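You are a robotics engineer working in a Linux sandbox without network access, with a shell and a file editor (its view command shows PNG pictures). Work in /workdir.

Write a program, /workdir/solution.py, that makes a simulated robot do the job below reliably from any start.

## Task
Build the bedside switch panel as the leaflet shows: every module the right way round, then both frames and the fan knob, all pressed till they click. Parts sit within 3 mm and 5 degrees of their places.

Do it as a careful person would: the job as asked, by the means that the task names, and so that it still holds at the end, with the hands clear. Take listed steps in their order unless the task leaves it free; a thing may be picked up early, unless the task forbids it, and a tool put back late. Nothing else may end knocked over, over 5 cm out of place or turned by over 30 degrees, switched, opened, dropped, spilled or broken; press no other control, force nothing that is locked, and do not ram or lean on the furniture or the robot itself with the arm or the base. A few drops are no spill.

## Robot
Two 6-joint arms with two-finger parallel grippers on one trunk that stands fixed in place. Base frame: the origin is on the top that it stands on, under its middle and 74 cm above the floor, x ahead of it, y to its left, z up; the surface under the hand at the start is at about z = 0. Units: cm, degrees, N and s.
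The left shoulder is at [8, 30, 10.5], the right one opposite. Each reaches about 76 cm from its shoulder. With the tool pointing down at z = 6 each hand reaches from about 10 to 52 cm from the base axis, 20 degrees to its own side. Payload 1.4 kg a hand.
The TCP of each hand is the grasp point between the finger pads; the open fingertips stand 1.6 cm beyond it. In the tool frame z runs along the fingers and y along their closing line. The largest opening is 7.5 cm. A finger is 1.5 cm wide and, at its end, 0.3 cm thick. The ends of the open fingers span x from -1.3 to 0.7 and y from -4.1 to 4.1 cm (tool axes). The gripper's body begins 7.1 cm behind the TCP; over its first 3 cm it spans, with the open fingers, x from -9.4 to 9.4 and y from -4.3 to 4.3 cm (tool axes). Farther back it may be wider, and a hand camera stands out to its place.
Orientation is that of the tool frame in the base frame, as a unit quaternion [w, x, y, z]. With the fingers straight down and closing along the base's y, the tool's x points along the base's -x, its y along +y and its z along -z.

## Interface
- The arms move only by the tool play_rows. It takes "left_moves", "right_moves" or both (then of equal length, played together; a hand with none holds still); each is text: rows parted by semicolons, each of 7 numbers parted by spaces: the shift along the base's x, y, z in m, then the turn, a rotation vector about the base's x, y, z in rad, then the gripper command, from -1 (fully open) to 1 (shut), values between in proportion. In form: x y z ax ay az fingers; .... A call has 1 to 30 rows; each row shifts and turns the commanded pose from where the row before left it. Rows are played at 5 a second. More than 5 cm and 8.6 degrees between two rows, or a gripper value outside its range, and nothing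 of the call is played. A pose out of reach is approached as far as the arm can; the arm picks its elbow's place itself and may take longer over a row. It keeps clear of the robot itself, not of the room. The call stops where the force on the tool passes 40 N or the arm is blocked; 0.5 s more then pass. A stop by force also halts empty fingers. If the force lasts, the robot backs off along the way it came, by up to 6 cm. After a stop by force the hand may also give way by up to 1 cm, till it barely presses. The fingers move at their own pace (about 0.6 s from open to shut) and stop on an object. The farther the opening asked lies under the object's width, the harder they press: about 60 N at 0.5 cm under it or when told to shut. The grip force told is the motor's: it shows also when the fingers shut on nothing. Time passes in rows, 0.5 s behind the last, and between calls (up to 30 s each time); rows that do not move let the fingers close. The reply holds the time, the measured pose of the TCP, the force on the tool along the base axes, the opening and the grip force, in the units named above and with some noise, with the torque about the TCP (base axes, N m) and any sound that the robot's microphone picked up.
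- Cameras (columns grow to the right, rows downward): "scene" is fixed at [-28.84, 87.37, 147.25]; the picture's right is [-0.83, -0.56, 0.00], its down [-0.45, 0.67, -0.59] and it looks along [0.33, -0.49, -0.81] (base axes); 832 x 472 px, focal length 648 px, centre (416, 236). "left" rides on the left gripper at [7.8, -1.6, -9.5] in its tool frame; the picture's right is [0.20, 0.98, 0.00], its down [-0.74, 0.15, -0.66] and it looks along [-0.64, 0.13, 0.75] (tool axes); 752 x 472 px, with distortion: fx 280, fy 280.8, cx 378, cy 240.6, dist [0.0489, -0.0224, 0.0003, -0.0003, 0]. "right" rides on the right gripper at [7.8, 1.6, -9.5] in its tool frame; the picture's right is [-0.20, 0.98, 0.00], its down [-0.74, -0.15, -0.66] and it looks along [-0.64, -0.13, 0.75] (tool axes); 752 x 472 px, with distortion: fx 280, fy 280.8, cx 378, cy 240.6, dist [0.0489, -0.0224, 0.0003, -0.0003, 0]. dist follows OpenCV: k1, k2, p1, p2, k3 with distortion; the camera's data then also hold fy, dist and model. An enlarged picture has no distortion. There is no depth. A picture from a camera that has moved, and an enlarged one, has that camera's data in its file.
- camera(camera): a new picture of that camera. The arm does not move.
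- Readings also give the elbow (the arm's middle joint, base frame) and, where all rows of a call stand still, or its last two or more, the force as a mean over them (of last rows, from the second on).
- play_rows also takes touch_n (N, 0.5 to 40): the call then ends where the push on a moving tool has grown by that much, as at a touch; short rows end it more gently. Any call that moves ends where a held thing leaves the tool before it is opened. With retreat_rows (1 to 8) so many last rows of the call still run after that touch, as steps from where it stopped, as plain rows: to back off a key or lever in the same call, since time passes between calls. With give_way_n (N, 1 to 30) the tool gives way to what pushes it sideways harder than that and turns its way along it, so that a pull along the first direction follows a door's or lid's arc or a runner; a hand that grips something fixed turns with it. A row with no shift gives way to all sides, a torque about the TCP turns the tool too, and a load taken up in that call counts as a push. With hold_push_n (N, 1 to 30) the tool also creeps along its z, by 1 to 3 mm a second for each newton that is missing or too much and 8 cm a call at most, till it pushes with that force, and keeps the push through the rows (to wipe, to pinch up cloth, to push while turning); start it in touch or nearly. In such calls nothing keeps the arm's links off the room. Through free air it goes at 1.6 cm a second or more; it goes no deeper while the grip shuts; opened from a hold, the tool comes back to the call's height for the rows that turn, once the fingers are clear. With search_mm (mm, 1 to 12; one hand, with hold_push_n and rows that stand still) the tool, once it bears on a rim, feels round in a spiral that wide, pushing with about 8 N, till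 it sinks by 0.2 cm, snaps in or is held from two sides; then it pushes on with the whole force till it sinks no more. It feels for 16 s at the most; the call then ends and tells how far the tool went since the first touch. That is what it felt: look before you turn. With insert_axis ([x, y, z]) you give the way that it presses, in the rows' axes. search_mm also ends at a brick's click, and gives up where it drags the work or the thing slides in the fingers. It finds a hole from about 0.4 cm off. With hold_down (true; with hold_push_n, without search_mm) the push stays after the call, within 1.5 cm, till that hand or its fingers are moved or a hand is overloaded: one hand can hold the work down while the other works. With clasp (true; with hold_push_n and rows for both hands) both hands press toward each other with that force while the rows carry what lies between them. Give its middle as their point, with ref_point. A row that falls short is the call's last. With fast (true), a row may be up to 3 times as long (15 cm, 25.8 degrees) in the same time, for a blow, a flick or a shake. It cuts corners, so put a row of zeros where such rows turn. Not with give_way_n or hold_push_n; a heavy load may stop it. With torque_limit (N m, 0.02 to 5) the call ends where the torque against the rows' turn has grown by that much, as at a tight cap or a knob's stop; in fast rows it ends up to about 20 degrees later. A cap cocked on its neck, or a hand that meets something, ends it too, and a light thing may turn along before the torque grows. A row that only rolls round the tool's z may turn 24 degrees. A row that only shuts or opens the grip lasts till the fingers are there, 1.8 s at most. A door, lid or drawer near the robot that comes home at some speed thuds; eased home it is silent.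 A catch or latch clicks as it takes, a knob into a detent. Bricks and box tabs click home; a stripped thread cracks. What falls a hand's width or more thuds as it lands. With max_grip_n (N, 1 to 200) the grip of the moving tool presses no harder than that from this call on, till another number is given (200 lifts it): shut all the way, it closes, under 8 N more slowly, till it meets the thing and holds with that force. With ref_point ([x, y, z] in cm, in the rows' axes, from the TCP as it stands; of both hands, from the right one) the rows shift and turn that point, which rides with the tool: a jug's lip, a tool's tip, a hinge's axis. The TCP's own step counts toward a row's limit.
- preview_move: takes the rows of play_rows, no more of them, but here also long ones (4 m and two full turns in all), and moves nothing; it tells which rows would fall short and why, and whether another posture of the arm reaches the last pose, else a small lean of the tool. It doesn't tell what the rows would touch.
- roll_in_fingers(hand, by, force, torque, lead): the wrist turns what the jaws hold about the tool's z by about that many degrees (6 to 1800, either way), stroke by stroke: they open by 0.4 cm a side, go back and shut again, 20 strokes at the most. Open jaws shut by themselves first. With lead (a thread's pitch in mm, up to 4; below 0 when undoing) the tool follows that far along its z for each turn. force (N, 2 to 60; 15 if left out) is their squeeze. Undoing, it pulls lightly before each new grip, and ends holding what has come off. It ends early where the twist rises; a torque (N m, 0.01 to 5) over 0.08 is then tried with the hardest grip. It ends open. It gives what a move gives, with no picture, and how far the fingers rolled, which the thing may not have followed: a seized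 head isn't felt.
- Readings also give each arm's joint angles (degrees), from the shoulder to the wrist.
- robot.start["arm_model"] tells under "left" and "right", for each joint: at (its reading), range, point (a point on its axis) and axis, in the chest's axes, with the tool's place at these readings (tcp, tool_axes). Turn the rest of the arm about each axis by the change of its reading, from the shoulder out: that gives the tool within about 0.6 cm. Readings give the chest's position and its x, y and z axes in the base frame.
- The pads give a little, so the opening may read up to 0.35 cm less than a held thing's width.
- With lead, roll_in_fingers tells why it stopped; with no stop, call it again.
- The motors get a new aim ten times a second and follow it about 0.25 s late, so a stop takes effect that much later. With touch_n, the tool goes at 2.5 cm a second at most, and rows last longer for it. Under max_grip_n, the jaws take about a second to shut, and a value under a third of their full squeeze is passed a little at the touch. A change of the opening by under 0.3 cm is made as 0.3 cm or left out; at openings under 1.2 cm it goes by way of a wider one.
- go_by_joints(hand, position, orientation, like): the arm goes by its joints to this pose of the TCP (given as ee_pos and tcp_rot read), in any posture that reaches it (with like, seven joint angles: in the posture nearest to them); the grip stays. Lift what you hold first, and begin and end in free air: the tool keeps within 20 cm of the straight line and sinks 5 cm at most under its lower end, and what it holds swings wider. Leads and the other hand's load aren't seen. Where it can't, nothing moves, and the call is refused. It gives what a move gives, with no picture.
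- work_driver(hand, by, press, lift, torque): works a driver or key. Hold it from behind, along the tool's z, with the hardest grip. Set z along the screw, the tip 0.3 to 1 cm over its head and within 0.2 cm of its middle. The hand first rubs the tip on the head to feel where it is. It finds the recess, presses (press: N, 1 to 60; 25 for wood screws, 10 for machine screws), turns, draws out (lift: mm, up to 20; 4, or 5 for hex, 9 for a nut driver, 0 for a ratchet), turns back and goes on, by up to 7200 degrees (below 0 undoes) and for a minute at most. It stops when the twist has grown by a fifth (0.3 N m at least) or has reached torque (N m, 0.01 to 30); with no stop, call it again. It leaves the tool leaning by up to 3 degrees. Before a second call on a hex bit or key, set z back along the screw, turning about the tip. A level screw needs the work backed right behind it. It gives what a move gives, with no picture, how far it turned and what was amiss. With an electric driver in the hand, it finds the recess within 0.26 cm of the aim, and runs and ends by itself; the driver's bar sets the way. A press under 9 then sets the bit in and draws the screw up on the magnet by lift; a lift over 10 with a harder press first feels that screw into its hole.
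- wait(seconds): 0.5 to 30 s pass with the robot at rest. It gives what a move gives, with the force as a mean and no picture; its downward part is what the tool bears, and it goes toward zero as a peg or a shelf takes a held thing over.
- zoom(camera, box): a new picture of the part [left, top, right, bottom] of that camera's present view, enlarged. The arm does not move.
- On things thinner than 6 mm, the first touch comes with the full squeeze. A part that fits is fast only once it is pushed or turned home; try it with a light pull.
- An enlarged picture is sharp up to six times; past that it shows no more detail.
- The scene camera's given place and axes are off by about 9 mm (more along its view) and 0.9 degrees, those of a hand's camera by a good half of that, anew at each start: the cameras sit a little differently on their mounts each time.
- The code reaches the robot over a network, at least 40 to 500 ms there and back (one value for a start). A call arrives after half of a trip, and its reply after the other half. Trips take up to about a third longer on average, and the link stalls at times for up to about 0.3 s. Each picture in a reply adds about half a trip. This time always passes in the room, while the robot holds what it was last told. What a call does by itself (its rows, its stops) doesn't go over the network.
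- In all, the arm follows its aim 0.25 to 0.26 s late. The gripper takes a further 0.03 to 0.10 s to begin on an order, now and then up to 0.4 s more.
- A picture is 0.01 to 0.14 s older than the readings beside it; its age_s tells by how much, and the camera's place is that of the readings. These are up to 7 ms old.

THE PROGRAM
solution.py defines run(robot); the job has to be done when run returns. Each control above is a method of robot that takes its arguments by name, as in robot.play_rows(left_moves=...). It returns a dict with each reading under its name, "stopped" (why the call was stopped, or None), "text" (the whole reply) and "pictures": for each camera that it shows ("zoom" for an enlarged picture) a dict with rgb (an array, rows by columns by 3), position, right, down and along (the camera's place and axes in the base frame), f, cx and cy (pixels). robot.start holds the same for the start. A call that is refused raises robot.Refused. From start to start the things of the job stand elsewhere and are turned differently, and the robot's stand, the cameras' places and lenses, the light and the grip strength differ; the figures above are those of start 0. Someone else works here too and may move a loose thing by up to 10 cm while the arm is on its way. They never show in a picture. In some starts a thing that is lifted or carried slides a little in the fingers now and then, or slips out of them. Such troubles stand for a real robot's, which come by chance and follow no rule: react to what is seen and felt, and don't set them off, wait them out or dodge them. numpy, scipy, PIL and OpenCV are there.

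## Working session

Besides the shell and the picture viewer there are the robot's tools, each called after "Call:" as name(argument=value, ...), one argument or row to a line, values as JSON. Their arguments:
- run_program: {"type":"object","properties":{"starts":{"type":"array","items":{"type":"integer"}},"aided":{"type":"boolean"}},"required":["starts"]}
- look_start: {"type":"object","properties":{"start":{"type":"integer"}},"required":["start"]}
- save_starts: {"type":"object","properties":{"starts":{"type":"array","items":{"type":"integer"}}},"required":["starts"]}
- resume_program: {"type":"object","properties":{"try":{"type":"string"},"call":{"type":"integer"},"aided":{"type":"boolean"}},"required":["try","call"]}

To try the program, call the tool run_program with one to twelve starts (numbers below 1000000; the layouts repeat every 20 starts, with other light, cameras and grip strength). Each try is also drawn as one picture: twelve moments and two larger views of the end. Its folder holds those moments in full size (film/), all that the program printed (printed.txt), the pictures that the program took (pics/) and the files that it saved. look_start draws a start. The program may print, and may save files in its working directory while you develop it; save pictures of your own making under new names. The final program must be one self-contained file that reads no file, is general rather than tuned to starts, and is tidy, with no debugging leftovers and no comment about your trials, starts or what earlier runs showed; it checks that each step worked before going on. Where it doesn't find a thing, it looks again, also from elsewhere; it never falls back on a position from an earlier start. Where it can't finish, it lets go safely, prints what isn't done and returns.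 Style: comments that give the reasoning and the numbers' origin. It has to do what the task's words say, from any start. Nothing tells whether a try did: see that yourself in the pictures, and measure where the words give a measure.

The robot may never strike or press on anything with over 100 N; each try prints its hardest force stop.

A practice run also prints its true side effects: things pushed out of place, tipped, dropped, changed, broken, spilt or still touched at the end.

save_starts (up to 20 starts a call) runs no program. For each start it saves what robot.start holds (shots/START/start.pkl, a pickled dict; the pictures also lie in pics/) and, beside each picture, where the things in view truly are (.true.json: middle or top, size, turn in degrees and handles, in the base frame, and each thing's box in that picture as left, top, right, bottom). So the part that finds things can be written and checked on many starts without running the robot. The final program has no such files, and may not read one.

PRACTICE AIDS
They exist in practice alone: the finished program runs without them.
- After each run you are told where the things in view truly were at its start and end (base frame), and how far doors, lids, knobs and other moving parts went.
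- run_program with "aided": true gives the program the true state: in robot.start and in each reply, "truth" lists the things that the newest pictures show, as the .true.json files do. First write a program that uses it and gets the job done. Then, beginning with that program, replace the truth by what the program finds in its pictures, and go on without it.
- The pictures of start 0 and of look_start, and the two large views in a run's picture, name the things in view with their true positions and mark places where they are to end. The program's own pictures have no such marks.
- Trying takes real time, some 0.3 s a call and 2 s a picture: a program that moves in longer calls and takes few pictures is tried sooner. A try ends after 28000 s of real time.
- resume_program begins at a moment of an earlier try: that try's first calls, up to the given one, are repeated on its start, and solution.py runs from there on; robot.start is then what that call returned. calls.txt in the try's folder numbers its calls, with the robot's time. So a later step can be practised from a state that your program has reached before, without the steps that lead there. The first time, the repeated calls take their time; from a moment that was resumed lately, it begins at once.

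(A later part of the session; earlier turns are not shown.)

```bash
cd /workdir; cp solution.py final_022.py; cmp solution.py runs/022_start40/solution.py && echo same; ls runs/022_start51 runs/022_start51/film; for s in 43 48 51; do grep -n -i "40 N\|force" runs/022_start$s/calls.txt | grep -vi "changed by" | head -4 | cut -c1-220; done; head -5 runs/022_start51/calls.txt | cut -c1-200
```

```text
same
runs/022_start51:
calls.txt
film
film.png
pics
printed.txt
solution.py

runs/022_start51/film:
00_0s.png
01_23s.png
02_78s.png
03_109s.png
04_149s.png
05_185s.png
06_235s.png
07_297s.png
08_368s.png
09_481s.png
10_597s.png
11_703s.png
1 2.2 s play_rows
2 2.4 s camera
3 3.7 s play_rows
4 3.8 s camera
5 5.1 s play_rows
```

View /workdir/runs/022_start51/film.png

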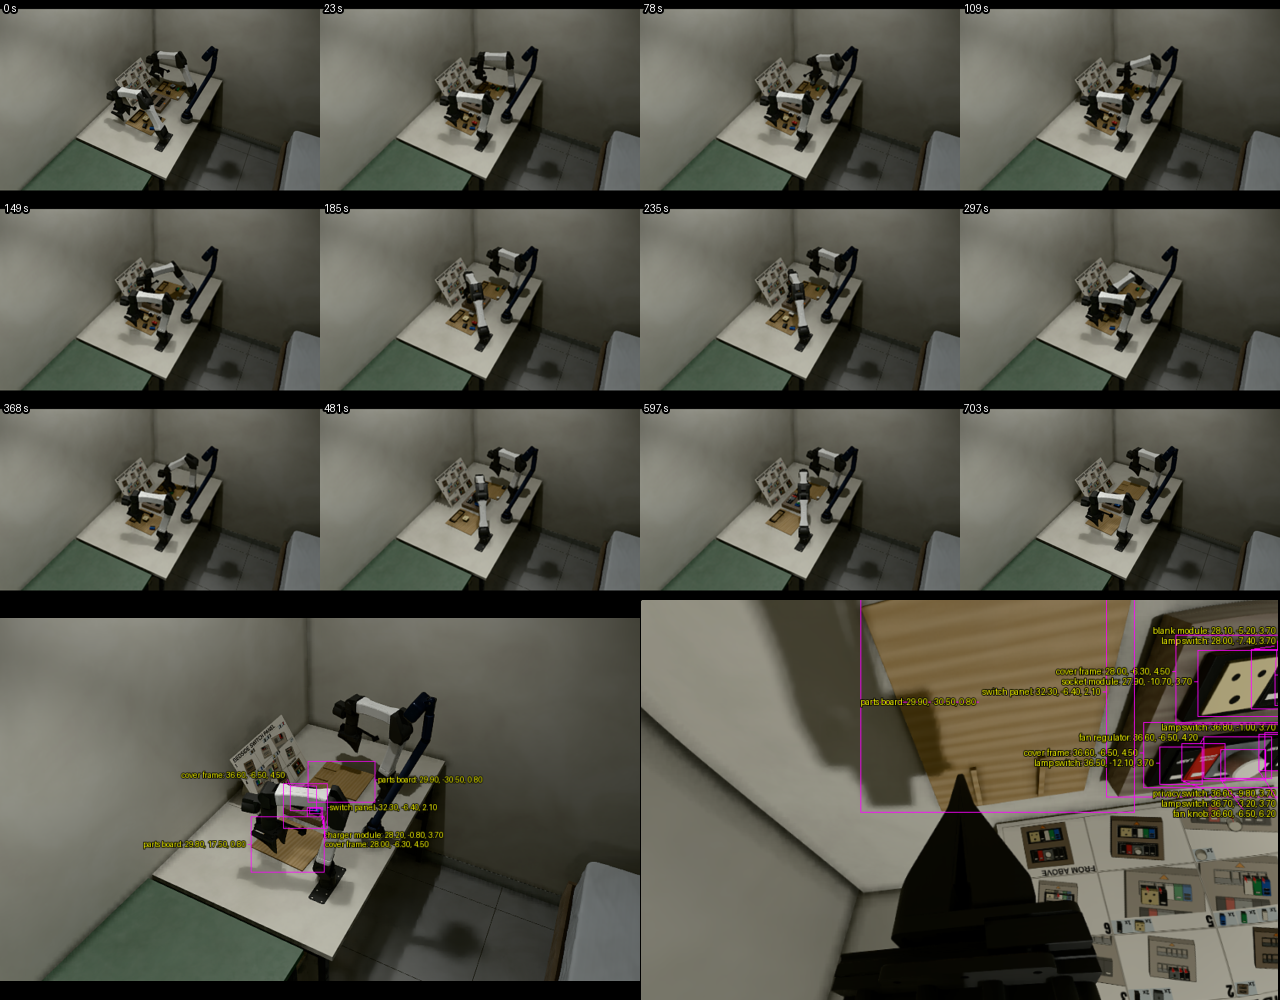

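```bash
cd /workdir; cmp solution.py final_022.py && echo same; wc -l solution.py; ls runs | tail -15; ls runs/022_start40; cat runs/022_start40/printed.txt; head -30 runs/022_start40/calls.txt
```

```text
same
1995 solution.py
021_start34
021_start35
021_start38
022_start40
022_start41
022_start42
022_start43
022_start44
022_start45
022_start46
022_start47
022_start48
022_start49
022_start50
022_start51
calls.txt
film
film.png
pics
printed.txt
solution.py
All modules, both frames and the knob clicked in.
1 2.4 s play_rows
2 3.0 s camera
3 4.9 s play_rows
4 5.5 s camera
5 7.5 s play_rows
6 8.0 s camera
7 10.9 s play_rows
8 11.4 s camera
9 13.1 s play_rows
10 13.7 s camera
11 17.0 s play_rows
12 17.5 s camera
13 19.8 s play_rows
14 20.2 s camera
15 22.7 s play_rows
16 23.2 s camera
17 24.9 s play_rows
18 25.5 s camera
19 28.4 s play_rows
20 31.0 s play_rows
21 31.5 s camera
22 33.4 s play_rows
23 34.0 s camera
24 35.9 s play_rows
25 36.4 s camera
26 39.4 s play_rows
27 39.9 s camera
28 41.7 s play_rows
29 42.1 s camera
30 45.4 s play_rows
```

```bash
cd /workdir; sed -n 1,420p solution.py
```

```text
"""Builds the bedside switch panel.

A module fits its slot with under a millimetre of play, while the arms' readings are some degrees off.
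So both hands first look round and calibrate themselves on the panel and the boards, by fitting the
things' shapes to the edges in their pictures. The same pictures tell where each part lies, and how.

The parts are then fitted in the leaflet's order. Each is looked at closely and taken up, put down and
taken anew if it has to be stood up, turned or handed over, and guided into its seat by one picture that
shows both it and the panel. There it is let go and pressed with the fingertips till its latch is heard.
Whenever something is not where it was, or has left the fingers, the hands look round again.
"""

import itertools
from collections import Counter

import cv2
import numpy as np
from scipy import fft, ndimage
from scipy.optimize import least_squares, milp
from scipy.spatial.transform import Rotation

cv2.setNumThreads(1)

# ---------------------------------------------------------------- poses
# A pose is a 4 x 4 matrix, in cm. Most helpers also take stacks of poses.

X, Y, Z = range(3)
UP = np.array([0.0, 0.0, 1.0])


def spin(axis, degrees):
    """The turn about one coordinate axis."""
    angle = np.radians(degrees)
    i, j = (axis + 1) % 3, (axis + 2) % 3
    T = np.zeros(np.shape(angle) + (4, 4))
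    T[..., axis, axis] = T[..., 3, 3] = 1
    T[..., i, i] = T[..., j, j] = np.cos(angle)
    T[..., j, i] = np.sin(angle)
    T[..., i, j] = -np.sin(angle)
    return T


def shift(x=0.0, y=0.0, z=0.0):
    T = np.zeros(np.broadcast(x, y, z).shape + (4, 4)) + np.eye(4)
    T[..., X, 3], T[..., Y, 3], T[..., Z, 3] = x, y, z
    return T


def pose(rotation, position):
    T = np.eye(4)
    T[:3, :3], T[:3, 3] = rotation, position
    return T


def inv(T):
    return np.linalg.inv(T)


def apply(T, points):
    """Points (n x 3) carried by a pose or by each of a stack of poses."""
    return points @ np.swapaxes(T[..., :3, :3], -1, -2) + T[..., None, :3, 3]


def nudge(x):
    """The pose that six numbers stand for: a shift in cm and a rotation vector in degrees."""
    return pose(Rotation.from_rotvec(x[3:], degrees=True).as_matrix(), x[:3])


def gap(A, B):
    """The six numbers that lead from A to B, in A's axes."""
    D = inv(A) @ B
    return np.concatenate([D[..., :3, 3], Rotation.from_matrix(D[..., :3, :3]).as_rotvec(degrees=True)], -1)


def apart(A, B):
    """The distance (cm) and the angle (degrees) between two poses."""
    x = gap(A, B)
    return np.linalg.norm(x[..., :3], axis=-1), np.linalg.norm(x[..., 3:], axis=-1)


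def wrap(degrees):
    return (degrees + 180.0) % 360.0 - 180.0


def heading(vector):
    return np.degrees(np.arctan2(vector[..., Y], vector[..., X]))


def tool_pose(position, yaw, lean=0.0):
    """Fingers down. At yaw 0 the camera is on the robot's side; a lean over 0 lowers the camera."""
    return shift(*position) @ spin(Z, yaw) @ spin(Y, 180.0 - lean)


# ---------------------------------------------------------------- the arms
# Link lengths and ranges are those of robot.start["arm_model"], with the joints counted from the
# posture in which the upper arm stands upright and the rest points ahead.

SIDE = {"left": 1.0, "right": -1.0}
SHOULDER, UPPER_ARM, FOREARM, WRIST, HAND = 2.0, 26.4, (24.5, 6.0), 7.4, (4.4, 0.0, 16.63)
LOWEST = np.array([-148.0, -88.0, -62.0, -88.0, -88.0, -118.0])  # the elbow kept 14 degrees bent
HIGHEST = np.array([148.0, 118.0, 85.0, 88.0, 88.0, 118.0])
STIFFNESS = np.array([80.0, 80.0, 80.0, 10.0, 10.0, 10.0])  # N m a radian, measured by pressing on the panel


def arm_root(hand):
    return np.array([6.0, 30.0 * SIDE[hand], 10.5])


def links(hand, q):
    """The poses of shoulder, elbow, the two wrist joints and the tool at the joint angles q."""
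    shoulder = shift(*arm_root(hand)) @ spin(Z, q[..., 0]) @ shift(SHOULDER) @ spin(Y, q[..., 1])
    elbow = shoulder @ shift(z=UPPER_ARM) @ spin(Y, q[..., 2])
    pitch = elbow @ shift(FOREARM[0], 0, FOREARM[1]) @ spin(Y, q[..., 3])
    roll = pitch @ shift(WRIST) @ spin(Z, q[..., 4]) @ spin(X, q[..., 5]) @ spin(Y, 90.0)
    return shoulder, elbow, pitch, roll, roll @ shift(*HAND)


def forward(hand, q):
    return links(hand, q)[-1]


def inverse(hand, T):
    """The joint angles for a tool pose, elbow up. Out of reach, the elbow comes out of its range."""
    wrist = T[..., :3, 3] - T[..., :3, :3] @ HAND - arm_root(hand)
    swing = heading(wrist)
    M = spin(Z, -swing) @ T @ spin(Y, -90.0)
    pitch = np.arctan2(-M[..., 2, 0], M[..., 0, 0])
    out = np.hypot(wrist[..., X], wrist[..., Y]) - SHOULDER - WRIST * np.cos(pitch)
    up = wrist[..., Z] + WRIST * np.sin(pitch)
    reach, forearm = np.hypot(out, up), np.hypot(*FOREARM)

    def corner(a, b, opposite):
        return np.arccos(np.clip((a ** 2 + b ** 2 - opposite ** 2) / (2 * a * b), -1, 1))

    upper = np.arctan2(out, up) - corner(UPPER_ARM, reach, forearm)
    elbow = np.pi - corner(UPPER_ARM, forearm, reach) - np.arctan2(*FOREARM)
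    rest = [upper, elbow, pitch - upper - elbow, np.arcsin(np.clip(M[..., 1, 0], -1, 1)),
            np.arctan2(-M[..., 1, 2], M[..., 1, 1])]
    return wrap(np.stack([swing, *np.degrees(rest)], -1))


def leeway(q):
    """How many degrees the joint nearest to its limit has left."""
    return np.minimum(q - LOWEST, HIGHEST - q).min(-1)


def give(hand, q, force):
    """How many degrees each joint's aim has to lie off for the tool to exert a force (N)."""
    moved = (forward(hand, q + 0.01 * np.eye(6)) - forward(hand, q))[:, :3, 3] / 100  # metres
    return np.degrees(moved @ force / np.radians(0.01) / STIFFNESS)


def weight_torques(hand, q):
    """The torque (N m) of the arm's weight about each joint, from rough link masses."""
    shoulder, elbow, pitch, roll, tool = links(hand, q)
    at = [T[..., :3, 3] for T in (shoulder, elbow, pitch, roll)]
    masses = [(1.5, (at[0] + at[1]) / 2), (1.0, (at[1] + at[2]) / 2), (0.5, (at[2] + at[3]) / 2),
              (0.4, at[3]), (0.7, at[3] + roll[..., :3, :3] @ [0.5, 0.0, 8.0])]
    axes = [shoulder[..., :3, Y]] * 3 + [pitch[..., :3, Z], tool[..., :3, Z]]
    torques = [sum(0.0981 * kg * (np.cross(UP, centre - point) * axis).sum(-1) for kg, centre in masses[joint:])
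               for joint, (point, axis) in enumerate(zip(at + at[3:], axes))]
    return np.stack([0 * torques[0], *torques], -1)


# ---------------------------------------------------------------- shapes of the things
# Sizes in cm, measured by fitting these shapes to close pictures. Every shape has its origin in
# the middle of its top face, z out of that face and y the way its mark has to point.

CAP_LENGTH, CAP_HEIGHT, BODY_LENGTH, MODULE_HEIGHT = 4.45, 1.06, 3.75, 3.21
FRAME_OUTER, FRAME_INNER, FRAME_HEIGHT = (15.6, 5.8), (13.47, 4.68), 0.93
KNOB_RADIUS, KNOB_HEIGHT, KNOB_CHAMFER = 1.4, 1.8, 0.15
PANEL_TOP, RIM, PITCH, ROW, WALL, SLOT_LENGTH = 4.0, 0.2, 2.225, 4.3, 0.24, 3.93
BOARD_TOP, REST_TOP, REST_AHEAD = 0.8, 1.6, 8.5
LYING, ON_END = 86.0, 81.0  # how far a module on its side or end is turned, its cap being wider than its body

# The leaflet's steps 2 to 5, in their order. With the panel's arrow towards the reader: the kind,
# its place from left to right in pitches, its row (1 is the far one) and how many ways it takes.
# Within a step they are taken so that none has to go in between two others.
SLOTS = [("regulator", 0.0, 1, 2), ("lamp", -1.5, 1, 1), ("lamp", -2.5, 1, 1),
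         ("privacy", 1.5, 1, 1), ("lamp", 2.5, 1, 1),
         ("blank", -0.5, -1, 1), ("service", -1.5, -1, 1), ("charger", -2.5, -1, 1),
         ("lamp", 0.5, -1, 1), ("socket", 2.0, -1, 2)]


class Shape:
    """Boxes (for hiding and for clearance) and edges (for fitting to pictures).

    An edge is its two ends and the outward normals of the two faces that meet in it. It shows where
    one of these faces does; a rounded edge shows only as an outline, where just one of them does.
    """

    def __init__(self, boxes, edges, spacing, rounded=()):
        self.boxes = np.array(boxes, float)
        self.edges = np.array(list(edges) + list(rounded), float)
        self.corners = np.array([corner for box in self.boxes for corner in itertools.product(*box.T)])
        self.middle = (self.corners.min(0) + self.corners.max(0)) / 2
        self.radius = np.linalg.norm(self.corners - self.middle, axis=1).max()
        self.spacing = spacing
        run = self.edges[:, 1] - self.edges[:, 0]
        length = np.linalg.norm(run, axis=1)
        counts = np.maximum(1, np.round(length / spacing)).astype(int)
        index = np.repeat(np.arange(len(counts)), counts)
        part = np.concatenate([(np.arange(count) + 0.5) / count for count in counts])
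        self.points = self.edges[index, 0] + part[:, None] * run[index]
        self.along = (run / length[:, None])[index]
        self.normals = self.edges[index, 2:]
        self.rounded = index >= len(edges)


def box(width, length, low, high, x=0.0, y=0.0):
    return [(x - width / 2, y - length / 2, low), (x + width / 2, y + length / 2, high)]


def box_edges(corners, inward=False):
    corners, axes, edges = np.array(corners), np.eye(3), []
    for k, a, b in itertools.product(range(3), (0, 1), (0, 1)):
        i, j = (k + 1) % 3, (k + 2) % 3
        ends = [end[k] * axes[k] + corners[a, i] * axes[i] + corners[b, j] * axes[j] for end in corners]
        normals = np.array([(2 * a - 1) * axes[i], (2 * b - 1) * axes[j]])
        edges.append([*ends, *(normals * [-1, -1, 1] if inward else normals)])
    return edges


def line_loop(points, z):
    """The outline of something drawn on a face that looks up."""
    points = [(x, y, z) for x, y in points]
    return [[a, b, UP, UP] for a, b in zip(points, points[1:] + points[:1])]


def rectangle(width, length, z, x=0.0, y=0.0):
    return line_loop([(x + i * width / 2, y + j * length / 2) for i, j in ((-1, -1), (1, -1), (1, 1), (-1, 1))], z)


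def top_and_sides(edges, z):
    """Leaves out the edges that lie at height z, where one box sits against another."""
    return [edge for edge in edges if not edge[0][Z] == edge[1][Z] == z]


def module_shape(width, body_width, shaft=0.0):
    cap, body = box(width, CAP_LENGTH, -CAP_HEIGHT, 0), box(body_width, BODY_LENGTH, -MODULE_HEIGHT, -CAP_HEIGHT)
    edges = box_edges(cap) + top_and_sides(box_edges(body), -CAP_HEIGHT)
    return Shape([cap, body] + [box(0.6, 0.6, 0, shaft)] * (shaft > 0), edges, 0.35)


def frame_shape():
    (width, length), (inner_width, inner_length) = FRAME_OUTER, FRAME_INNER
    bars = [box(width, (length - inner_length) / 2, -FRAME_HEIGHT, 0, y=side * (length + inner_length) / 4)
            for side in (-1, 1)]
    bars += [box((width - inner_width) / 2, length, -FRAME_HEIGHT, 0, x=side * (width + inner_width) / 4)
             for side in (-1, 1)]
    edges = box_edges(box(width, length, -FRAME_HEIGHT, 0))
    edges += box_edges(box(inner_width, inner_length, -FRAME_HEIGHT, 0), inward=True)
    return Shape(bars, edges, 0.6)


def knob_shape():
    """A cylinder with a chamfer round its top."""
    ring = spin(Z, np.arange(24) * 15.0)[:, :3, X]
    rims, sides = [], []
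    for before, here, after in zip(np.roll(ring, 1, 0), ring, np.roll(ring, -1, 0)):
        ends, out = np.array([here, after]), (here + after) / 2
        top = (KNOB_RADIUS - KNOB_CHAMFER) * ends
        shoulder, foot = (KNOB_RADIUS * ends - depth * UP for depth in (KNOB_CHAMFER, KNOB_HEIGHT))
        rims += [[*top, out + UP, UP], [*shoulder, out, out + UP], [*foot, out, -UP]]
        sides.append([shoulder[0], foot[0], before + here, here + after])
    slabs = [box(2 * KNOB_RADIUS * np.cos(a), 2 * KNOB_RADIUS * np.sin(a), -KNOB_HEIGHT, -KNOB_CHAMFER)
             for a in np.radians([20, 45, 70])]
    return Shape(slabs + [box(1.7, 1.7, -KNOB_HEIGHT, 0)], rims, 0.35, sides)


def panel_shape(fitted=()):
    """The panel with its arrow and slots, and with the parts (shape and seat) that are in it so far."""
    boxes = [box(20.0, 19.0, -PANEL_TOP, 0)]
    edges = top_and_sides(box_edges(boxes[0]), -PANEL_TOP) + line_loop([(-1.15, -7.7), (0, -9.2), (1.15, -7.7)], 0)
    for _, u, v, ways in SLOTS:
        edges += rectangle(ways * PITCH - WALL, SLOT_LENGTH, RIM, u * PITCH, v * ROW)
    for shape, seat in fitted:
        boxes += list(shape.boxes + seat[:3, 3])
        edges += [edge + np.outer([1, 1, 0, 0], seat[:3, 3]) for edge in shape.edges if not edge[:2, Z].any()]
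    return Shape(boxes, edges, 0.5)


def board_shape():
    """A board with the two rests of its frame; its y points away from the robot."""
    plate = box(22.0, 26.0, -BOARD_TOP, 0)
    rests = [box(0.8, 7.2, 0, REST_TOP - BOARD_TOP, x, REST_AHEAD) for x in (-4.5, 4.5)]
    return Shape([plate, *rests], box_edges(plate), 1.0)


SINGLE, SOCKET, REGULATOR = module_shape(2.12, 1.78), module_shape(4.36, 4.02), module_shape(4.36, 4.02, 1.1)
FRAME, KNOB, PANEL, BOARD = frame_shape(), knob_shape(), panel_shape(), board_shape()

# A finger's outline as its own camera sees it, traced in the pictures: up the outer front edge, over
# the tip and back along the inner rear edge. In the tool's axes, y counted from the finger's face.
FINGER_OUTLINE = np.array([(0.59, 2.35, -5.06), (0.59, 1.31, -2.56), (0.58, 0.73, -1.08), (0.58, 0.3, 1.45),
                           (0.57, 0.01, 1.53), (-0.61, -0.03, 1.44), (-2.97, 0.08, -1.1), (-5.98, 0.38, -3.7)])
FINGER_ROOT = np.array([(x, y, z) for x in (0.7, -9.5) for y in (0.3, 2.5) for z in (-5.3, -7.0)])
TIP, FULL_OPENING = 1.55, 7.5


def both_fingers(points, opening):
    return [(points + [0, opening / 2, 0]) * [1, side, 1] for side in (1, -1)]


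OPEN_FINGERS = Shape([box(0, 0, 0, 0)], [[a, b, (1, 0, -1), (1, 0, -1)]
                                         for line in both_fingers(FINGER_OUTLINE, FULL_OPENING)
                                         for a, b in zip(line, line[1:])], 0.25)


# ---------------------------------------------------------------- fitting shapes to pictures

class Thing:
    """A shape at a pose in the base frame."""

    def __init__(self, shape, T, kind=None):
        self.shape, self.T, self.kind = shape, T, kind
        self.sure = False  # of which way its mark points
        self.merit = 0.0  # how well the pictures bear it out

    @property
    def middle(self):
        return apply(self.T, self.shape.middle[None])[0]


class View:
    """A picture with the camera's pose (T) and a mask of what the fingers leave in sight."""

    def __init__(self, picture, hand, opening):
        self.hand, self.opening, self.rgb = hand, opening, picture["rgb"]
        self.image = self.rgb.astype(np.float32) + 12  # the 12 levels damp the grain in ratios
        self.focal = np.array([picture["f"], picture.get("fy", picture["f"])])
        self.centre = np.array([picture["cx"], picture["cy"]]) - 0.5
        self.distortion = picture.get("dist", (0.0, 0.0))[:2]
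        axes = np.stack([picture["right"], picture["down"], picture["along"]], 1)
        self.T = self.told = pose(Rotation.from_matrix(axes).as_matrix(), picture["position"])
        self.white = np.ones(3, np.float32)
        self.clear = np.pad(np.ones(np.subtract(self.rgb.shape[:2], 6), np.uint8), 3)

    def blur(self):
        """The lens's blur in pixels, by how much a further blur of 1.5 flattens the strongest steps."""
        light = self.image.mean(-1) ** 2
        fine, coarse = (np.hypot(*np.gradient(image)) for image in (light, cv2.GaussianBlur(light, (0, 0), 1.5)))
        steps = (coarse > np.percentile(coarse, 98)) & (fine >= 0.9 * cv2.dilate(fine, np.ones((3, 3))))
        return 1.5 / np.sqrt(np.median(fine[steps] / coarse[steps]) ** 2 - 1)

    def sharpen(self, blur):
        """Makes a soft picture about as crisp as the sharpest cameras' 0.68 pixels, so that scores compare."""
        detail = self.image - cv2.GaussianBlur(self.image, (0, 0), 1)
        self.image = np.maximum(self.image + 2.5 * max(float(blur) ** 2 - 0.68 ** 2, 0) * detail, 0.7 * self.image)

    def mask_fingers(self, seat):
        self.T = seat
        tips, roots = both_fingers(FINGER_OUTLINE[2:7], self.opening), both_fingers(FINGER_ROOT, self.opening)
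        pieces = tips + [np.r_[tip[[0, -1]], root] for tip, root in zip(tips, roots)]
        for piece in pieces + [np.concatenate(roots)[1::2]]:
            hull = cv2.convexHull(self.project(piece).astype(np.int32))
            cv2.fillPoly(self.clear, [hull], 0)
            cv2.polylines(self.clear, [hull], True, 0, 9)

    def project(self, points):
        local = (points - self.T[:3, 3]) @ self.T[:3, :3]
        ray = local[..., :2] / np.maximum(local[..., 2:], 0.1)
        square = np.minimum((ray ** 2).sum(-1, keepdims=True), 3.0)  # the picture's corner is at 2.5
        return ray * (1 + self.distortion[0] * square + self.distortion[1] * square ** 2) * self.focal + self.centre

    def sample(self, pixels, image=None, border=cv2.BORDER_REPLICATE):
        grid = pixels.astype(np.float32).reshape(len(pixels), -1, 2)
        image = self.image if image is None else image
        return cv2.remap(image, grid, None, cv2.INTER_LINEAR, borderMode=border).reshape(*pixels.shape[:-1], -1)

    def shows(self, points, things):
        """Which points are in the picture and hidden neither by the fingers nor by the things."""
        shown = self.sample(self.project(points), self.clear, cv2.BORDER_CONSTANT)[:, 0] > 0
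        for thing in things:
            back = inv(thing.T)
            local = apply(back, points)
            ray = apply(back, self.T[None, :3, 3]) - local + 1e-9
            # Boxes are shrunk a little, so that they don't hide their own edges.
            ends = (thing.shape.boxes[:, :, None] + np.array([0.03, -0.03])[:, None, None] - local) / ray
            enters, leaves = ends.min(1).max(-1), ends.max(1).min(-1)
            shown &= ~((leaves > np.maximum(enters, 0)) & (enters < 1)).any(0)
        return shown


def edges_in_sight(view, thing, others):
    shape = thing.shape
    to_eye = apply(inv(thing.T), view.T[None, :3, 3]) - shape.points
    facing = (shape.normals * to_eye[:, None]).sum(-1) > 0
    index = np.flatnonzero(np.where(shape.rounded, facing[:, 0] != facing[:, 1], facing.any(1)))
    if len(index) == 0:
        return index
    return index[view.shows(apply(thing.T, shape.points[index]), [thing, *others])]


def probe(view, thing, index, reach):
    """Looks across each edge point, `reach` cm either way, for the three strongest steps in colour.

    Gives their offsets in pixels, their strengths, how the point moves across its edge with each
    of the pose's six numbers, and the pixels per cm there.
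    """
    points, along = thing.shape.points[index], thing.shape.along[index]
    moves = [np.broadcast_to(axis, points.shape) for axis in np.eye(3)]
    moves += [np.radians(np.cross(axis, points)) for axis in np.eye(3)] + [along]
    pixels = view.project(apply(thing.T, points))
    flow = (view.project(apply(thing.T, points + 1e-3 * np.array(moves))) - pixels) / 1e-3
    tangent = flow[6] / (np.linalg.norm(flow[6], axis=1, keepdims=True) + 1e-9)
    normal = tangent[:, ::-1] * [-1, 1]
    slopes = (flow[:6] * normal).sum(-1).T
    scale = np.linalg.norm(slopes[:, :3], axis=1)
    half = int(np.clip(reach * np.median(scale), 2, 40)) + 2
    steps = np.arange(-half, half + 1.0)
    spread = np.linspace(-0.4, 0.4, 5)[:, None, None] * thing.shape.spacing * flow[6]
    profile = view.sample((pixels + spread)[:, :, None] + steps[:, None] * normal[:, None]).mean(0)
    light = profile ** 2  # about the light itself, in which a lens blurs both sides of a step alike
    contrast = np.linalg.norm(light[:, 2:] - light[:, :-2], axis=-1)
    before, here, after = contrast[:, :-2], contrast[:, 1:-1], contrast[:, 2:]
    peak = (here >= before) & (here > after)
    offsets = steps[2:-2] + 0.5 * peak * (before - after) / np.minimum(before - 2 * here + after, -1e-6)
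    # As a ratio a step is as strong in shadow as in light; 0.25 in its logarithm stands well over the grain.
    # A thin line, such as a rocker's outline, has one colour on both sides; a millimetre further out tells.
```

Call:
run_program(
  starts=[52,53,54,55,56,57,58,59],
)

```text
start 52: the program ran to its end; ended at 827 s after 491 calls; force stops 0; side effects: none; picture: runs/023_start52/film.png
truly, at the start (base frame, cm): switch panel middle [36.0, -1.1, 2.1], turned -82.0 degrees; lamp switch middle [27.7, -31.1, 1.8], turned 49.0 degrees; lamp switch middle [33.9, 30.5, 2.5], turned -90.0 degrees; fan regulator middle [33.8, -28.2, 3.0], turned -91.0 degrees; privacy switch middle [27.9, 23.1, 1.8], turned -157.0 degrees; lamp switch middle [24.1, 16.1, 1.8], turned 58.0 degrees; charger module middle [22.6, 33.1, 1.8], turned -169.0 degrees; service switch middle [23.5, -25.1, 1.8], turned -126.0 degrees; blank module middle [31.8, 16.6, 1.8], turned -117.0 degrees; lamp switch middle [32.2, -18.3, 1.8], turned -55.0 degrees; socket module middle [33.9, 23.2, 2.5], turned -90.0 degrees; cover frame middle [43.4, 23.5, 2.1], turned -90.0 degrees; cover frame middle [43.3, -26.3, 2.1], turned -91.0 degrees; fan knob middle [21.0, -16.7, 1.4], turned -121.0 degrees; parts board middle [34.8, -26.2, 0.8], turned -91.0 degrees; parts board middle [34.9, 23.5, 0.8], turned -90.0 degrees
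truly, at the end (base frame, cm): switch panel middle [36.0, -1.1, 2.1], turned -82.0 degrees; lamp switch middle [41.1, -6.0, 3.7], turned -82.0 degrees; lamp switch middle [39.8, 2.8, 3.7], turned -82.0 degrees; fan regulator middle [40.3, -0.5, 4.2], turned -82.0 degrees; privacy switch middle [40.8, -3.8, 3.7], turned -82.0 degrees; lamp switch middle [39.4, 5.0, 3.7], turned -82.0 degrees; charger module middle [30.9, 3.8, 3.7], turned -82.0 degrees; service switch middle [31.3, 1.6, 3.7], turned -82.0 degrees; blank module middle [31.6, -0.6, 3.7], turned 98.0 degrees; lamp switch middle [31.9, -2.8, 3.7], turned -82.0 degrees; socket module middle [32.4, -6.1, 3.7], turned -82.0 degrees; cover frame middle [40.3, -0.5, 4.5], turned -81.0 degrees; cover frame middle [31.8, -1.7, 4.5], turned -81.0 degrees; fan knob middle [40.3, -0.5, 6.2], turned 122.0 degrees; parts board middle [34.9, -26.2, 0.8], turned -91.0 degrees; parts board middle [35.0, 23.4, 0.8], turned -90.0 degrees
All modules, both frames and the knob clicked in.

start 53: the program ran to its end; ended at 660 s after 450 calls; force stops 0; side effects: none; picture: runs/023_start53/film.png
truly, at the start (base frame, cm): switch panel middle [23.1, -5.7, 2.1], turned 173.0 degrees; lamp switch middle [16.3, -37.9, 2.5], turned -89.0 degrees; fan regulator middle [24.4, -39.7, 3.0], turned 27.0 degrees; privacy switch middle [15.4, 17.1, 1.8], turned 106.0 degrees; lamp switch middle [18.1, 9.9, 1.8], turned -74.0 degrees; service switch middle [16.1, -30.9, 2.5], turned -89.0 degrees; blank module middle [24.8, 10.6, 2.5], turned -90.0 degrees; lamp switch middle [27.3, -25.8, 1.8], turned -13.0 degrees; socket module middle [24.8, 17.8, 2.5], turned -90.0 degrees; cover frame middle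 [34.3, 18.1, 2.1], turned -90.0 degrees; cover frame middle [33.6, -30.5, 2.1], turned -89.0 degrees; fan knob middle [13.1, -23.8, 1.7], turned -149.0 degrees; parts board middle [25.1, -30.7, 0.8], turned -89.0 degrees; parts board middle [25.8, 18.1, 0.8], turned -90.0 degrees; leaflet middle [50.4, -8.1, 13.3], turned -89.0 degrees
truly, at the end (base frame, cm): switch panel middle [23.1, -5.7, 2.1], turned 173.0 degrees; lamp switch middle [28.1, -10.6, 3.7], turned 173.0 degrees; lamp switch middle [25.8, -10.4, 3.7], turned 173.0 degrees; fan regulator middle [22.5, -10.0, 4.2], turned 173.0 degrees; privacy switch middle [19.2, -9.6, 3.7], turned 173.0 degrees; lamp switch middle [22.5, -1.4, 3.7], turned 173.0 degrees; charger module middle [29.1, -2.2, 3.7], turned 173.0 degrees; service switch middle [26.9, -1.9, 3.7], turned 173.0 degrees; blank module middle [24.7, -1.6, 3.7], turned -7.0 degrees; lamp switch middle [17.0, -9.3, 3.7], turned 173.0 degrees; socket module middle [19.2, -0.9, 3.7], turned 173.0 degrees; cover frame middle [22.5, -10.0, 4.5], turned -7.0 degrees; cover frame middle [23.6, -1.5, 4.5], turned 173.0 degrees; fan knob middle [22.5, -10.0, 6.2], turned 144.0 degrees; parts board middle [25.1, -30.7, 0.8], turned -89.0 degrees; parts board middle [25.8, 18.1, 0.8], turned -90.0 degrees
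All modules, both frames and the knob clicked in.

start 54: the program ran to its end; ended at 689 s after 424 calls; force stops 0; side effects: none; picture: runs/023_start54/film.png
truly, at the start (base frame, cm): switch panel middle [35.9, 2.6, 2.1], turned -2.0 degrees; lamp switch middle [28.0, -29.2, 1.8], turned 25.0 degrees; lamp switch middle [33.9, 35.5, 2.5], turned -90.0 degrees; fan regulator middle [33.3, -23.0, 3.0], turned -93.0 degrees; privacy switch middle [25.9, 28.5, 2.5], turned -90.0 degrees; lamp switch middle [22.6, 20.1, 1.8], turned 156.0 degrees; charger module middle [23.1, 33.7, 1.8], turned -93.0 degrees; service switch middle [25.4, -20.6, 2.5], turned -93.0 degrees; blank module middle [33.9, 21.0, 2.5], turned -90.0 degrees; lamp switch middle [37.8, -17.3, 1.8], turned -10.0 degrees; socket module middle [34.8, 30.6, 2.5], turned -78.0 degrees; cover frame middle [43.4, 28.5, 2.1], turned -90.0 degrees; cover frame middle [42.9, -21.5, 2.1], turned -93.0 degrees; fan knob middle [28.4, -13.6, 1.7], turned -6.0 degrees; parts board middle [34.9, 28.5, 0.8], turned -90.0 degrees; parts board middle [34.4, -21.1, 0.8], turned -93.0 degrees
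truly, at the end (base frame, cm): switch panel middle [35.9, 2.6, 2.1], turned -2.0 degrees; lamp switch middle [36.9, -1.7, 3.7], turned -2.0 degrees; lamp switch middle [32.7, 7.0, 3.7], turned -1.0 degrees; fan regulator middle [36.0, 6.9, 4.2], turned -1.0 degrees; privacy switch middle [39.4, 6.8, 3.7], turned -1.0 degrees; lamp switch middle [41.6, 6.7, 3.7], turned -2.0 degrees; charger module middle [30.3, -1.5, 3.7], turned -2.0 degrees; service switch middle [32.5, -1.6, 3.7], turned -2.0 degrees; blank module middle [34.7, -1.7, 3.7], turned -2.0 degrees; lamp switch middle [30.5, 7.1, 3.7], turned -1.0 degrees; socket module middle [40.2, -1.8, 3.7], turned -1.0 degrees; cover frame middle [36.0, 6.9, 4.5], turned 179.0 degrees; cover frame middle [35.8, -1.7, 4.5], turned 178.0 degrees; fan knob middle [36.0, 6.9, 6.2], turned 171.0 degrees; parts board middle [35.2, 28.5, 0.8], turned -90.0 degrees; parts board middle [34.4, -21.1, 0.8], turned -93.0 degrees
All modules, both frames and the knob clicked in.

start 55: the program ran to its end; ended at 731 s after 469 calls; force stops 1, the hardest at 40 N; side effects: none; picture: runs/023_start55/film.png
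truly, at the start (base frame, cm): switch panel middle [24.9, -10.0, 2.1], turned -92.0 degrees; lamp switch middle [22.4, -45.7, 1.8], turned -47.0 degrees; fan regulator middle [29.3, -40.2, 3.0], turned -69.0 degrees; privacy switch middle [23.5, 14.4, 1.8], turned 24.0 degrees; lamp switch middle [18.4, 5.9, 1.8], turned 73.0 degrees; charger module middle [20.9, 20.5, 2.5], turned -90.0 degrees; service switch middle [19.8, -35.1, 1.8], turned 115.0 degrees; blank module middle [28.1, 5.3, 1.8], turned -7.0 degrees; lamp switch middle [30.4, -32.7, 1.8], turned -140.0 degrees; socket module middle [28.9, 13.2, 2.5], turned -90.0 degrees; cover frame middle [38.4, 13.5, 2.1], turned -90.0 degrees; cover frame middle [39.1, -35.7, 2.1], turned -89.0 degrees; fan knob middle [18.7, -25.6, 1.7], turned 43.0 degrees; parts board middle [30.6, -35.8, 0.8], turned -89.0 degrees; parts board middle [29.9, 13.5, 0.8], turned -90.0 degrees; leaflet middle [57.9, -12.7, 13.3], turned -90.0 degrees
truly, at the end (base frame, cm): switch panel middle [24.9, -10.0, 2.1], turned -92.0 degrees; lamp switch middle [20.6, -11.0, 3.7], turned -92.0 degrees; lamp switch middle [29.4, -6.9, 3.7], turned -92.0 degrees; fan regulator middle [29.2, -10.2, 4.2], turned -92.0 degrees; privacy switch middle [29.1, -13.6, 3.7], turned -93.0 degrees; lamp switch middle [29.5, -4.7, 3.7], turned -93.0 degrees; charger module middle [20.8, -4.3, 3.7], turned -92.0 degrees; service switch middle [20.8, -6.5, 3.7], turned -92.0 degrees; blank module middle [20.7, -8.8, 3.7], turned -92.0 degrees; lamp switch middle [29.0, -15.8, 3.7], turned -92.0 degrees; socket module middle [20.4, -14.3, 3.7], turned -93.0 degrees; cover frame middle [29.2, -10.2, 4.5], turned -93.0 degrees; cover frame middle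 [20.6, -9.9, 4.5], turned -93.0 degrees; fan knob middle [29.2, -10.2, 6.2], turned -151.0 degrees; parts board middle [30.6, -35.8, 0.8], turned -89.0 degrees; parts board middle [30.4, 13.2, 0.8], turned -89.0 degrees
All modules, both frames and the knob clicked in.

start 56: the program ran to its end; ended at 576 s after 383 calls; force stops 0; side effects: none; picture: runs/023_start56/film.png
truly, at the start (base frame, cm): switch panel middle [33.9, 4.9, 2.1], turned -94.0 degrees; lamp switch middle [25.6, -28.9, 2.5], turned -98.0 degrees; lamp switch middle [33.9, 35.5, 2.5], turned -90.0 degrees; fan regulator middle [34.0, -26.1, 3.0], turned -112.0 degrees; privacy switch middle [25.9, 28.5, 2.5], turned -90.0 degrees; lamp switch middle [25.9, 21.5, 2.5], turned -90.0 degrees; charger module middle [28.3, 35.9, 1.8], turned 173.0 degrees; service switch middle [27.8, -24.5, 1.8], turned 66.0 degrees; blank module middle [33.9, 21.0, 2.5], turned -90.0 degrees; lamp switch middle [35.4, -16.1, 2.5], turned -98.0 degrees; socket module middle [33.9, 28.2, 2.5], turned -90.0 degrees; cover frame middle [43.4, 28.5, 2.1], turned -90.0 degrees; cover frame middle [43.9, -24.3, 2.1], turned -98.0 degrees; fan knob middle [21.6, -9.1, 0.9], turned 64.0 degrees; parts board middle [34.9, 28.5, 0.8], turned -90.0 degrees; parts board middle [35.5, -23.2, 0.8], turned -98.0 degrees
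truly, at the end (base frame, cm): switch panel middle [33.9, 4.9, 2.1], turned -94.0 degrees; lamp switch middle [29.5, 4.1, 3.7], turned -94.0 degrees; lamp switch middle [38.6, 10.2, 3.7], turned -94.0 degrees; fan regulator middle [38.2, 4.6, 4.2], turned -94.0 degrees; privacy switch middle [38.0, 1.3, 3.7], turned -94.0 degrees; lamp switch middle [38.4, 7.9, 3.7], turned -94.0 degrees; charger module middle [30.0, 10.8, 3.7], turned -94.0 degrees; service switch middle [29.9, 8.6, 3.7], turned -94.0 degrees; blank module middle [29.7, 6.3, 3.7], turned -94.0 degrees; lamp switch middle [37.8, -0.9, 3.7], turned -94.0 degrees; socket module middle [29.3, 0.8, 3.7], turned -94.0 degrees; cover frame middle [38.2, 4.6, 4.5], turned 86.0 degrees; cover frame middle [29.6, 5.2, 4.5], turned -94.0 degrees; fan knob middle [38.2, 4.6, 6.2], turned 94.0 degrees; parts board middle [34.9, 28.5, 0.8], turned -90.0 degrees; parts board middle [35.5, -23.2, 0.8], turned -98.0 degrees
All modules, both frames and the knob clicked in.

start 57: the program ran to its end; ended at 706 s after 429 calls; force stops 0; side effects: none; picture: runs/023_start57/film.png
truly, at the start (base frame, cm): switch panel middle [27.9, -1.4, 2.1], turned -91.0 degrees; lamp switch middle [25.8, -31.7, 2.5], turned -92.0 degrees; lamp switch middle [33.8, 32.3, 2.5], turned -83.0 degrees; fan regulator middle [33.5, -25.4, 3.0], turned -5.0 degrees; privacy switch middle [24.3, 26.2, 1.8], turned -61.0 degrees; lamp switch middle [22.3, 15.5, 1.5], turned -158.0 degrees; charger module middle [27.5, 34.2, 1.8], turned 41.0 degrees; service switch middle [24.4, -24.4, 1.8], turned 50.0 degrees; blank module middle [40.4, 14.0, 1.5], turned -78.0 degrees; lamp switch middle [32.9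, -18.2, 1.8], turned -150.0 degrees; socket module middle [32.3, 26.0, 2.5], turned 121.0 degrees; cover frame middle [44.0, 26.4, 2.1], turned -83.0 degrees; cover frame middle [43.5, -25.4, 2.1], turned -92.0 degrees; fan knob middle [26.3, -17.7, 1.7], turned -92.0 degrees; parts board middle [35.5, 25.5, 0.8], turned -83.0 degrees; parts board middle [35.0, -25.0, 0.8], turned -92.0 degrees
truly, at the end (base frame, cm): switch panel middle [27.9, -1.4, 2.1], turned -91.0 degrees; lamp switch middle [32.3, 4.1, 3.7], turned -91.0 degrees; lamp switch middle [32.3, 1.9, 3.7], turned -91.0 degrees; fan regulator middle [32.2, -1.5, 4.2], turned -91.0 degrees; privacy switch middle [32.2, -4.8, 3.7], turned -91.0 degrees; lamp switch middle [32.1, -7.0, 3.7], turned -91.0 degrees; charger module middle [23.7, 4.2, 3.7], turned -91.0 degrees; service switch middle [23.6, 2.0, 3.7], turned -91.0 degrees; blank module middle [23.7, -0.2, 3.7], turned -91.0 degrees; lamp switch middle [23.6, -2.5, 3.7], turned -91.0 degrees; socket module middle [23.6, -5.8, 3.7], turned -91.0 degrees; cover frame middle [32.2, -1.5, 4.5], turned -91.0 degrees; cover frame middle [23.6, -1.4, 4.5], turned 89.0 degrees; fan knob middle [32.2, -1.5, 6.2], turned -98.0 degrees; parts board middle [35.1, -25.0, 0.8], turned -92.0 degrees; parts board middle [35.6, 25.5, 0.8], turned -83.0 degrees
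All modules, both frames and the knob clicked in.

start 58: the program ran to its end; ended at 785 s after 450 calls; force stops 0; side effects: none; picture: runs/023_start58/film.png
truly, at the start (base frame, cm): switch panel middle [33.3, 3.2, 2.1], turned -89.0 degrees; lamp switch middle [23.2, -28.1, 1.8], turned 166.0 degrees; lamp switch middle [33.5, 38.7, 1.8], turned -125.0 degrees; fan regulator middle [34.2, -23.4, 3.0], turned -93.0 degrees; privacy switch middle [26.4, 28.0, 1.8], turned 3.0 degrees; lamp switch middle [27.0, 22.1, 2.5], turned -85.0 degrees; charger module middle [25.0, 38.6, 1.8], turned 155.0 degrees; service switch middle [26.3, -20.9, 2.5], turned -93.0 degrees; blank module middle [37.1, 22.9, 1.8], turned -163.0 degrees; lamp switch middle [36.4, -16.4, 1.8], turned 41.0 degrees; socket module middle [31.9, 30.0, 2.5], turned 122.0 degrees; cover frame middle [43.8, 30.6, 2.1], turned -85.0 degrees; cover frame middle [43.8, -22.0, 2.1], turned -93.0 degrees; fan knob middle [29.2, -12.9, 1.7], turned -125.0 degrees; parts board middle [35.4, 29.9, 0.8], turned -85.0 degrees; parts board middle [35.3, -21.5, 0.8], turned -93.0 degrees
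truly, at the end (base frame, cm): switch panel middle [33.3, 3.2, 2.1], turned -89.0 degrees; lamp switch middle [37.6, 8.9, 3.7], turned -89.0 degrees; lamp switch middle [29.1, 2.0, 3.7], turned -89.0 degrees; fan regulator middle [37.6, 3.3, 4.2], turned -89.0 degrees; privacy switch middle [37.7, 0.0, 3.7], turned -89.0 degrees; lamp switch middle [37.6, 6.6, 3.7], turned -89.0 degrees; charger module middle [29.0, 8.7, 3.7], turned -89.0 degrees; service switch middle [29.0, 6.5, 3.7], turned -89.0 degrees; blank module middle [29.0, 4.3, 3.7], turned 91.0 degrees; lamp switch middle [37.7, -2.2, 3.7], turned -89.0 degrees; socket module middle [29.1, -1.3, 3.7], turned -89.0 degrees; cover frame middle [37.6, 3.3, 4.5], turned -89.0 degrees; cover frame middle [29.0, 3.1, 4.5], turned -89.0 degrees; fan knob middle [37.6, 3.3, 6.2], turned 131.0 degrees; parts board middle [35.4, 29.9, 0.8], turned -85.0 degrees; parts board middle [35.3, -21.5, 0.8], turned -93.0 degrees
All modules, both frames and the knob clicked in.

start 59: the program ran to its end; ended at 762 s after 471 calls; force stops 1, the hardest at 40 N; side effects: none; picture: runs/023_start59/film.png
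truly, at the start (base frame, cm): switch panel middle [31.3, -1.1, 2.1], turned -86.0 degrees; lamp switch middle [25.9, -32.5, 2.5], turned -90.0 degrees; lamp switch middle [33.4, 34.0, 1.8], turned -9.0 degrees; fan regulator middle [32.8, -26.8, 3.0], turned -75.0 degrees; privacy switch middle [23.9, 24.1, 1.8], turned -89.0 degrees; charger module middle [23.9, 34.3, 1.8], turned 113.0 degrees; service switch middle [25.9, -25.5, 2.5], turned -90.0 degrees; blank module middle [36.8, 15.8, 1.8], turned -76.0 degrees; lamp switch middle [36.8, -19.5, 1.8], turned -159.0 degrees; socket module middle [33.6, 25.6, 2.5], turned 148.0 degrees; cover frame middle [44.0, 24.2, 2.1], turned -89.0 degrees; cover frame middle [43.4, -25.5, 2.1], turned -90.0 degrees; fan knob middle [25.9, -18.5, 1.7], turned -90.0 degrees; parts board middle [35.5, 24.1, 0.8], turned -89.0 degrees; parts board middle [34.9, -25.5, 0.8], turned -90.0 degrees; leaflet middle [61.8, -5.4, 13.3], turned -89.0 degrees
truly, at the end (base frame, cm): switch panel middle [31.3, -1.1, 2.1], turned -86.0 degrees; lamp switch middle [35.2, 4.7, 3.7], turned -86.0 degrees; lamp switch middle [36.0, -6.3, 3.7], turned -85.0 degrees; fan regulator middle [35.6, -0.8, 4.2], turned -86.0 degrees; privacy switch middle [35.9, -4.1, 3.7], turned -86.0 degrees; lamp switch middle [35.3, 2.5, 3.7], turned -86.0 degrees; charger module middle [26.6, 4.1, 3.7], turned -86.0 degrees; service switch middle [26.8, 1.8, 3.7], turned -86.0 degrees; blank module middle [26.9, -0.4, 3.7], turned 94.0 degrees; socket module middle [27.3, -5.9, 3.7], turned -86.0 degrees; cover frame middle [35.6, -0.8, 4.5], turned -86.0 degrees; cover frame middle [27.0, -1.5, 4.5], turned 94.0 degrees; fan knob middle [35.6,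 -0.8, 6.2], turned -55.0 degrees; parts board middle [34.9, -25.5, 0.8], turned -90.0 degrees; parts board middle [35.7, 24.2, 0.8], turned -89.0 degrees
All modules, both frames and the knob clicked in.
```

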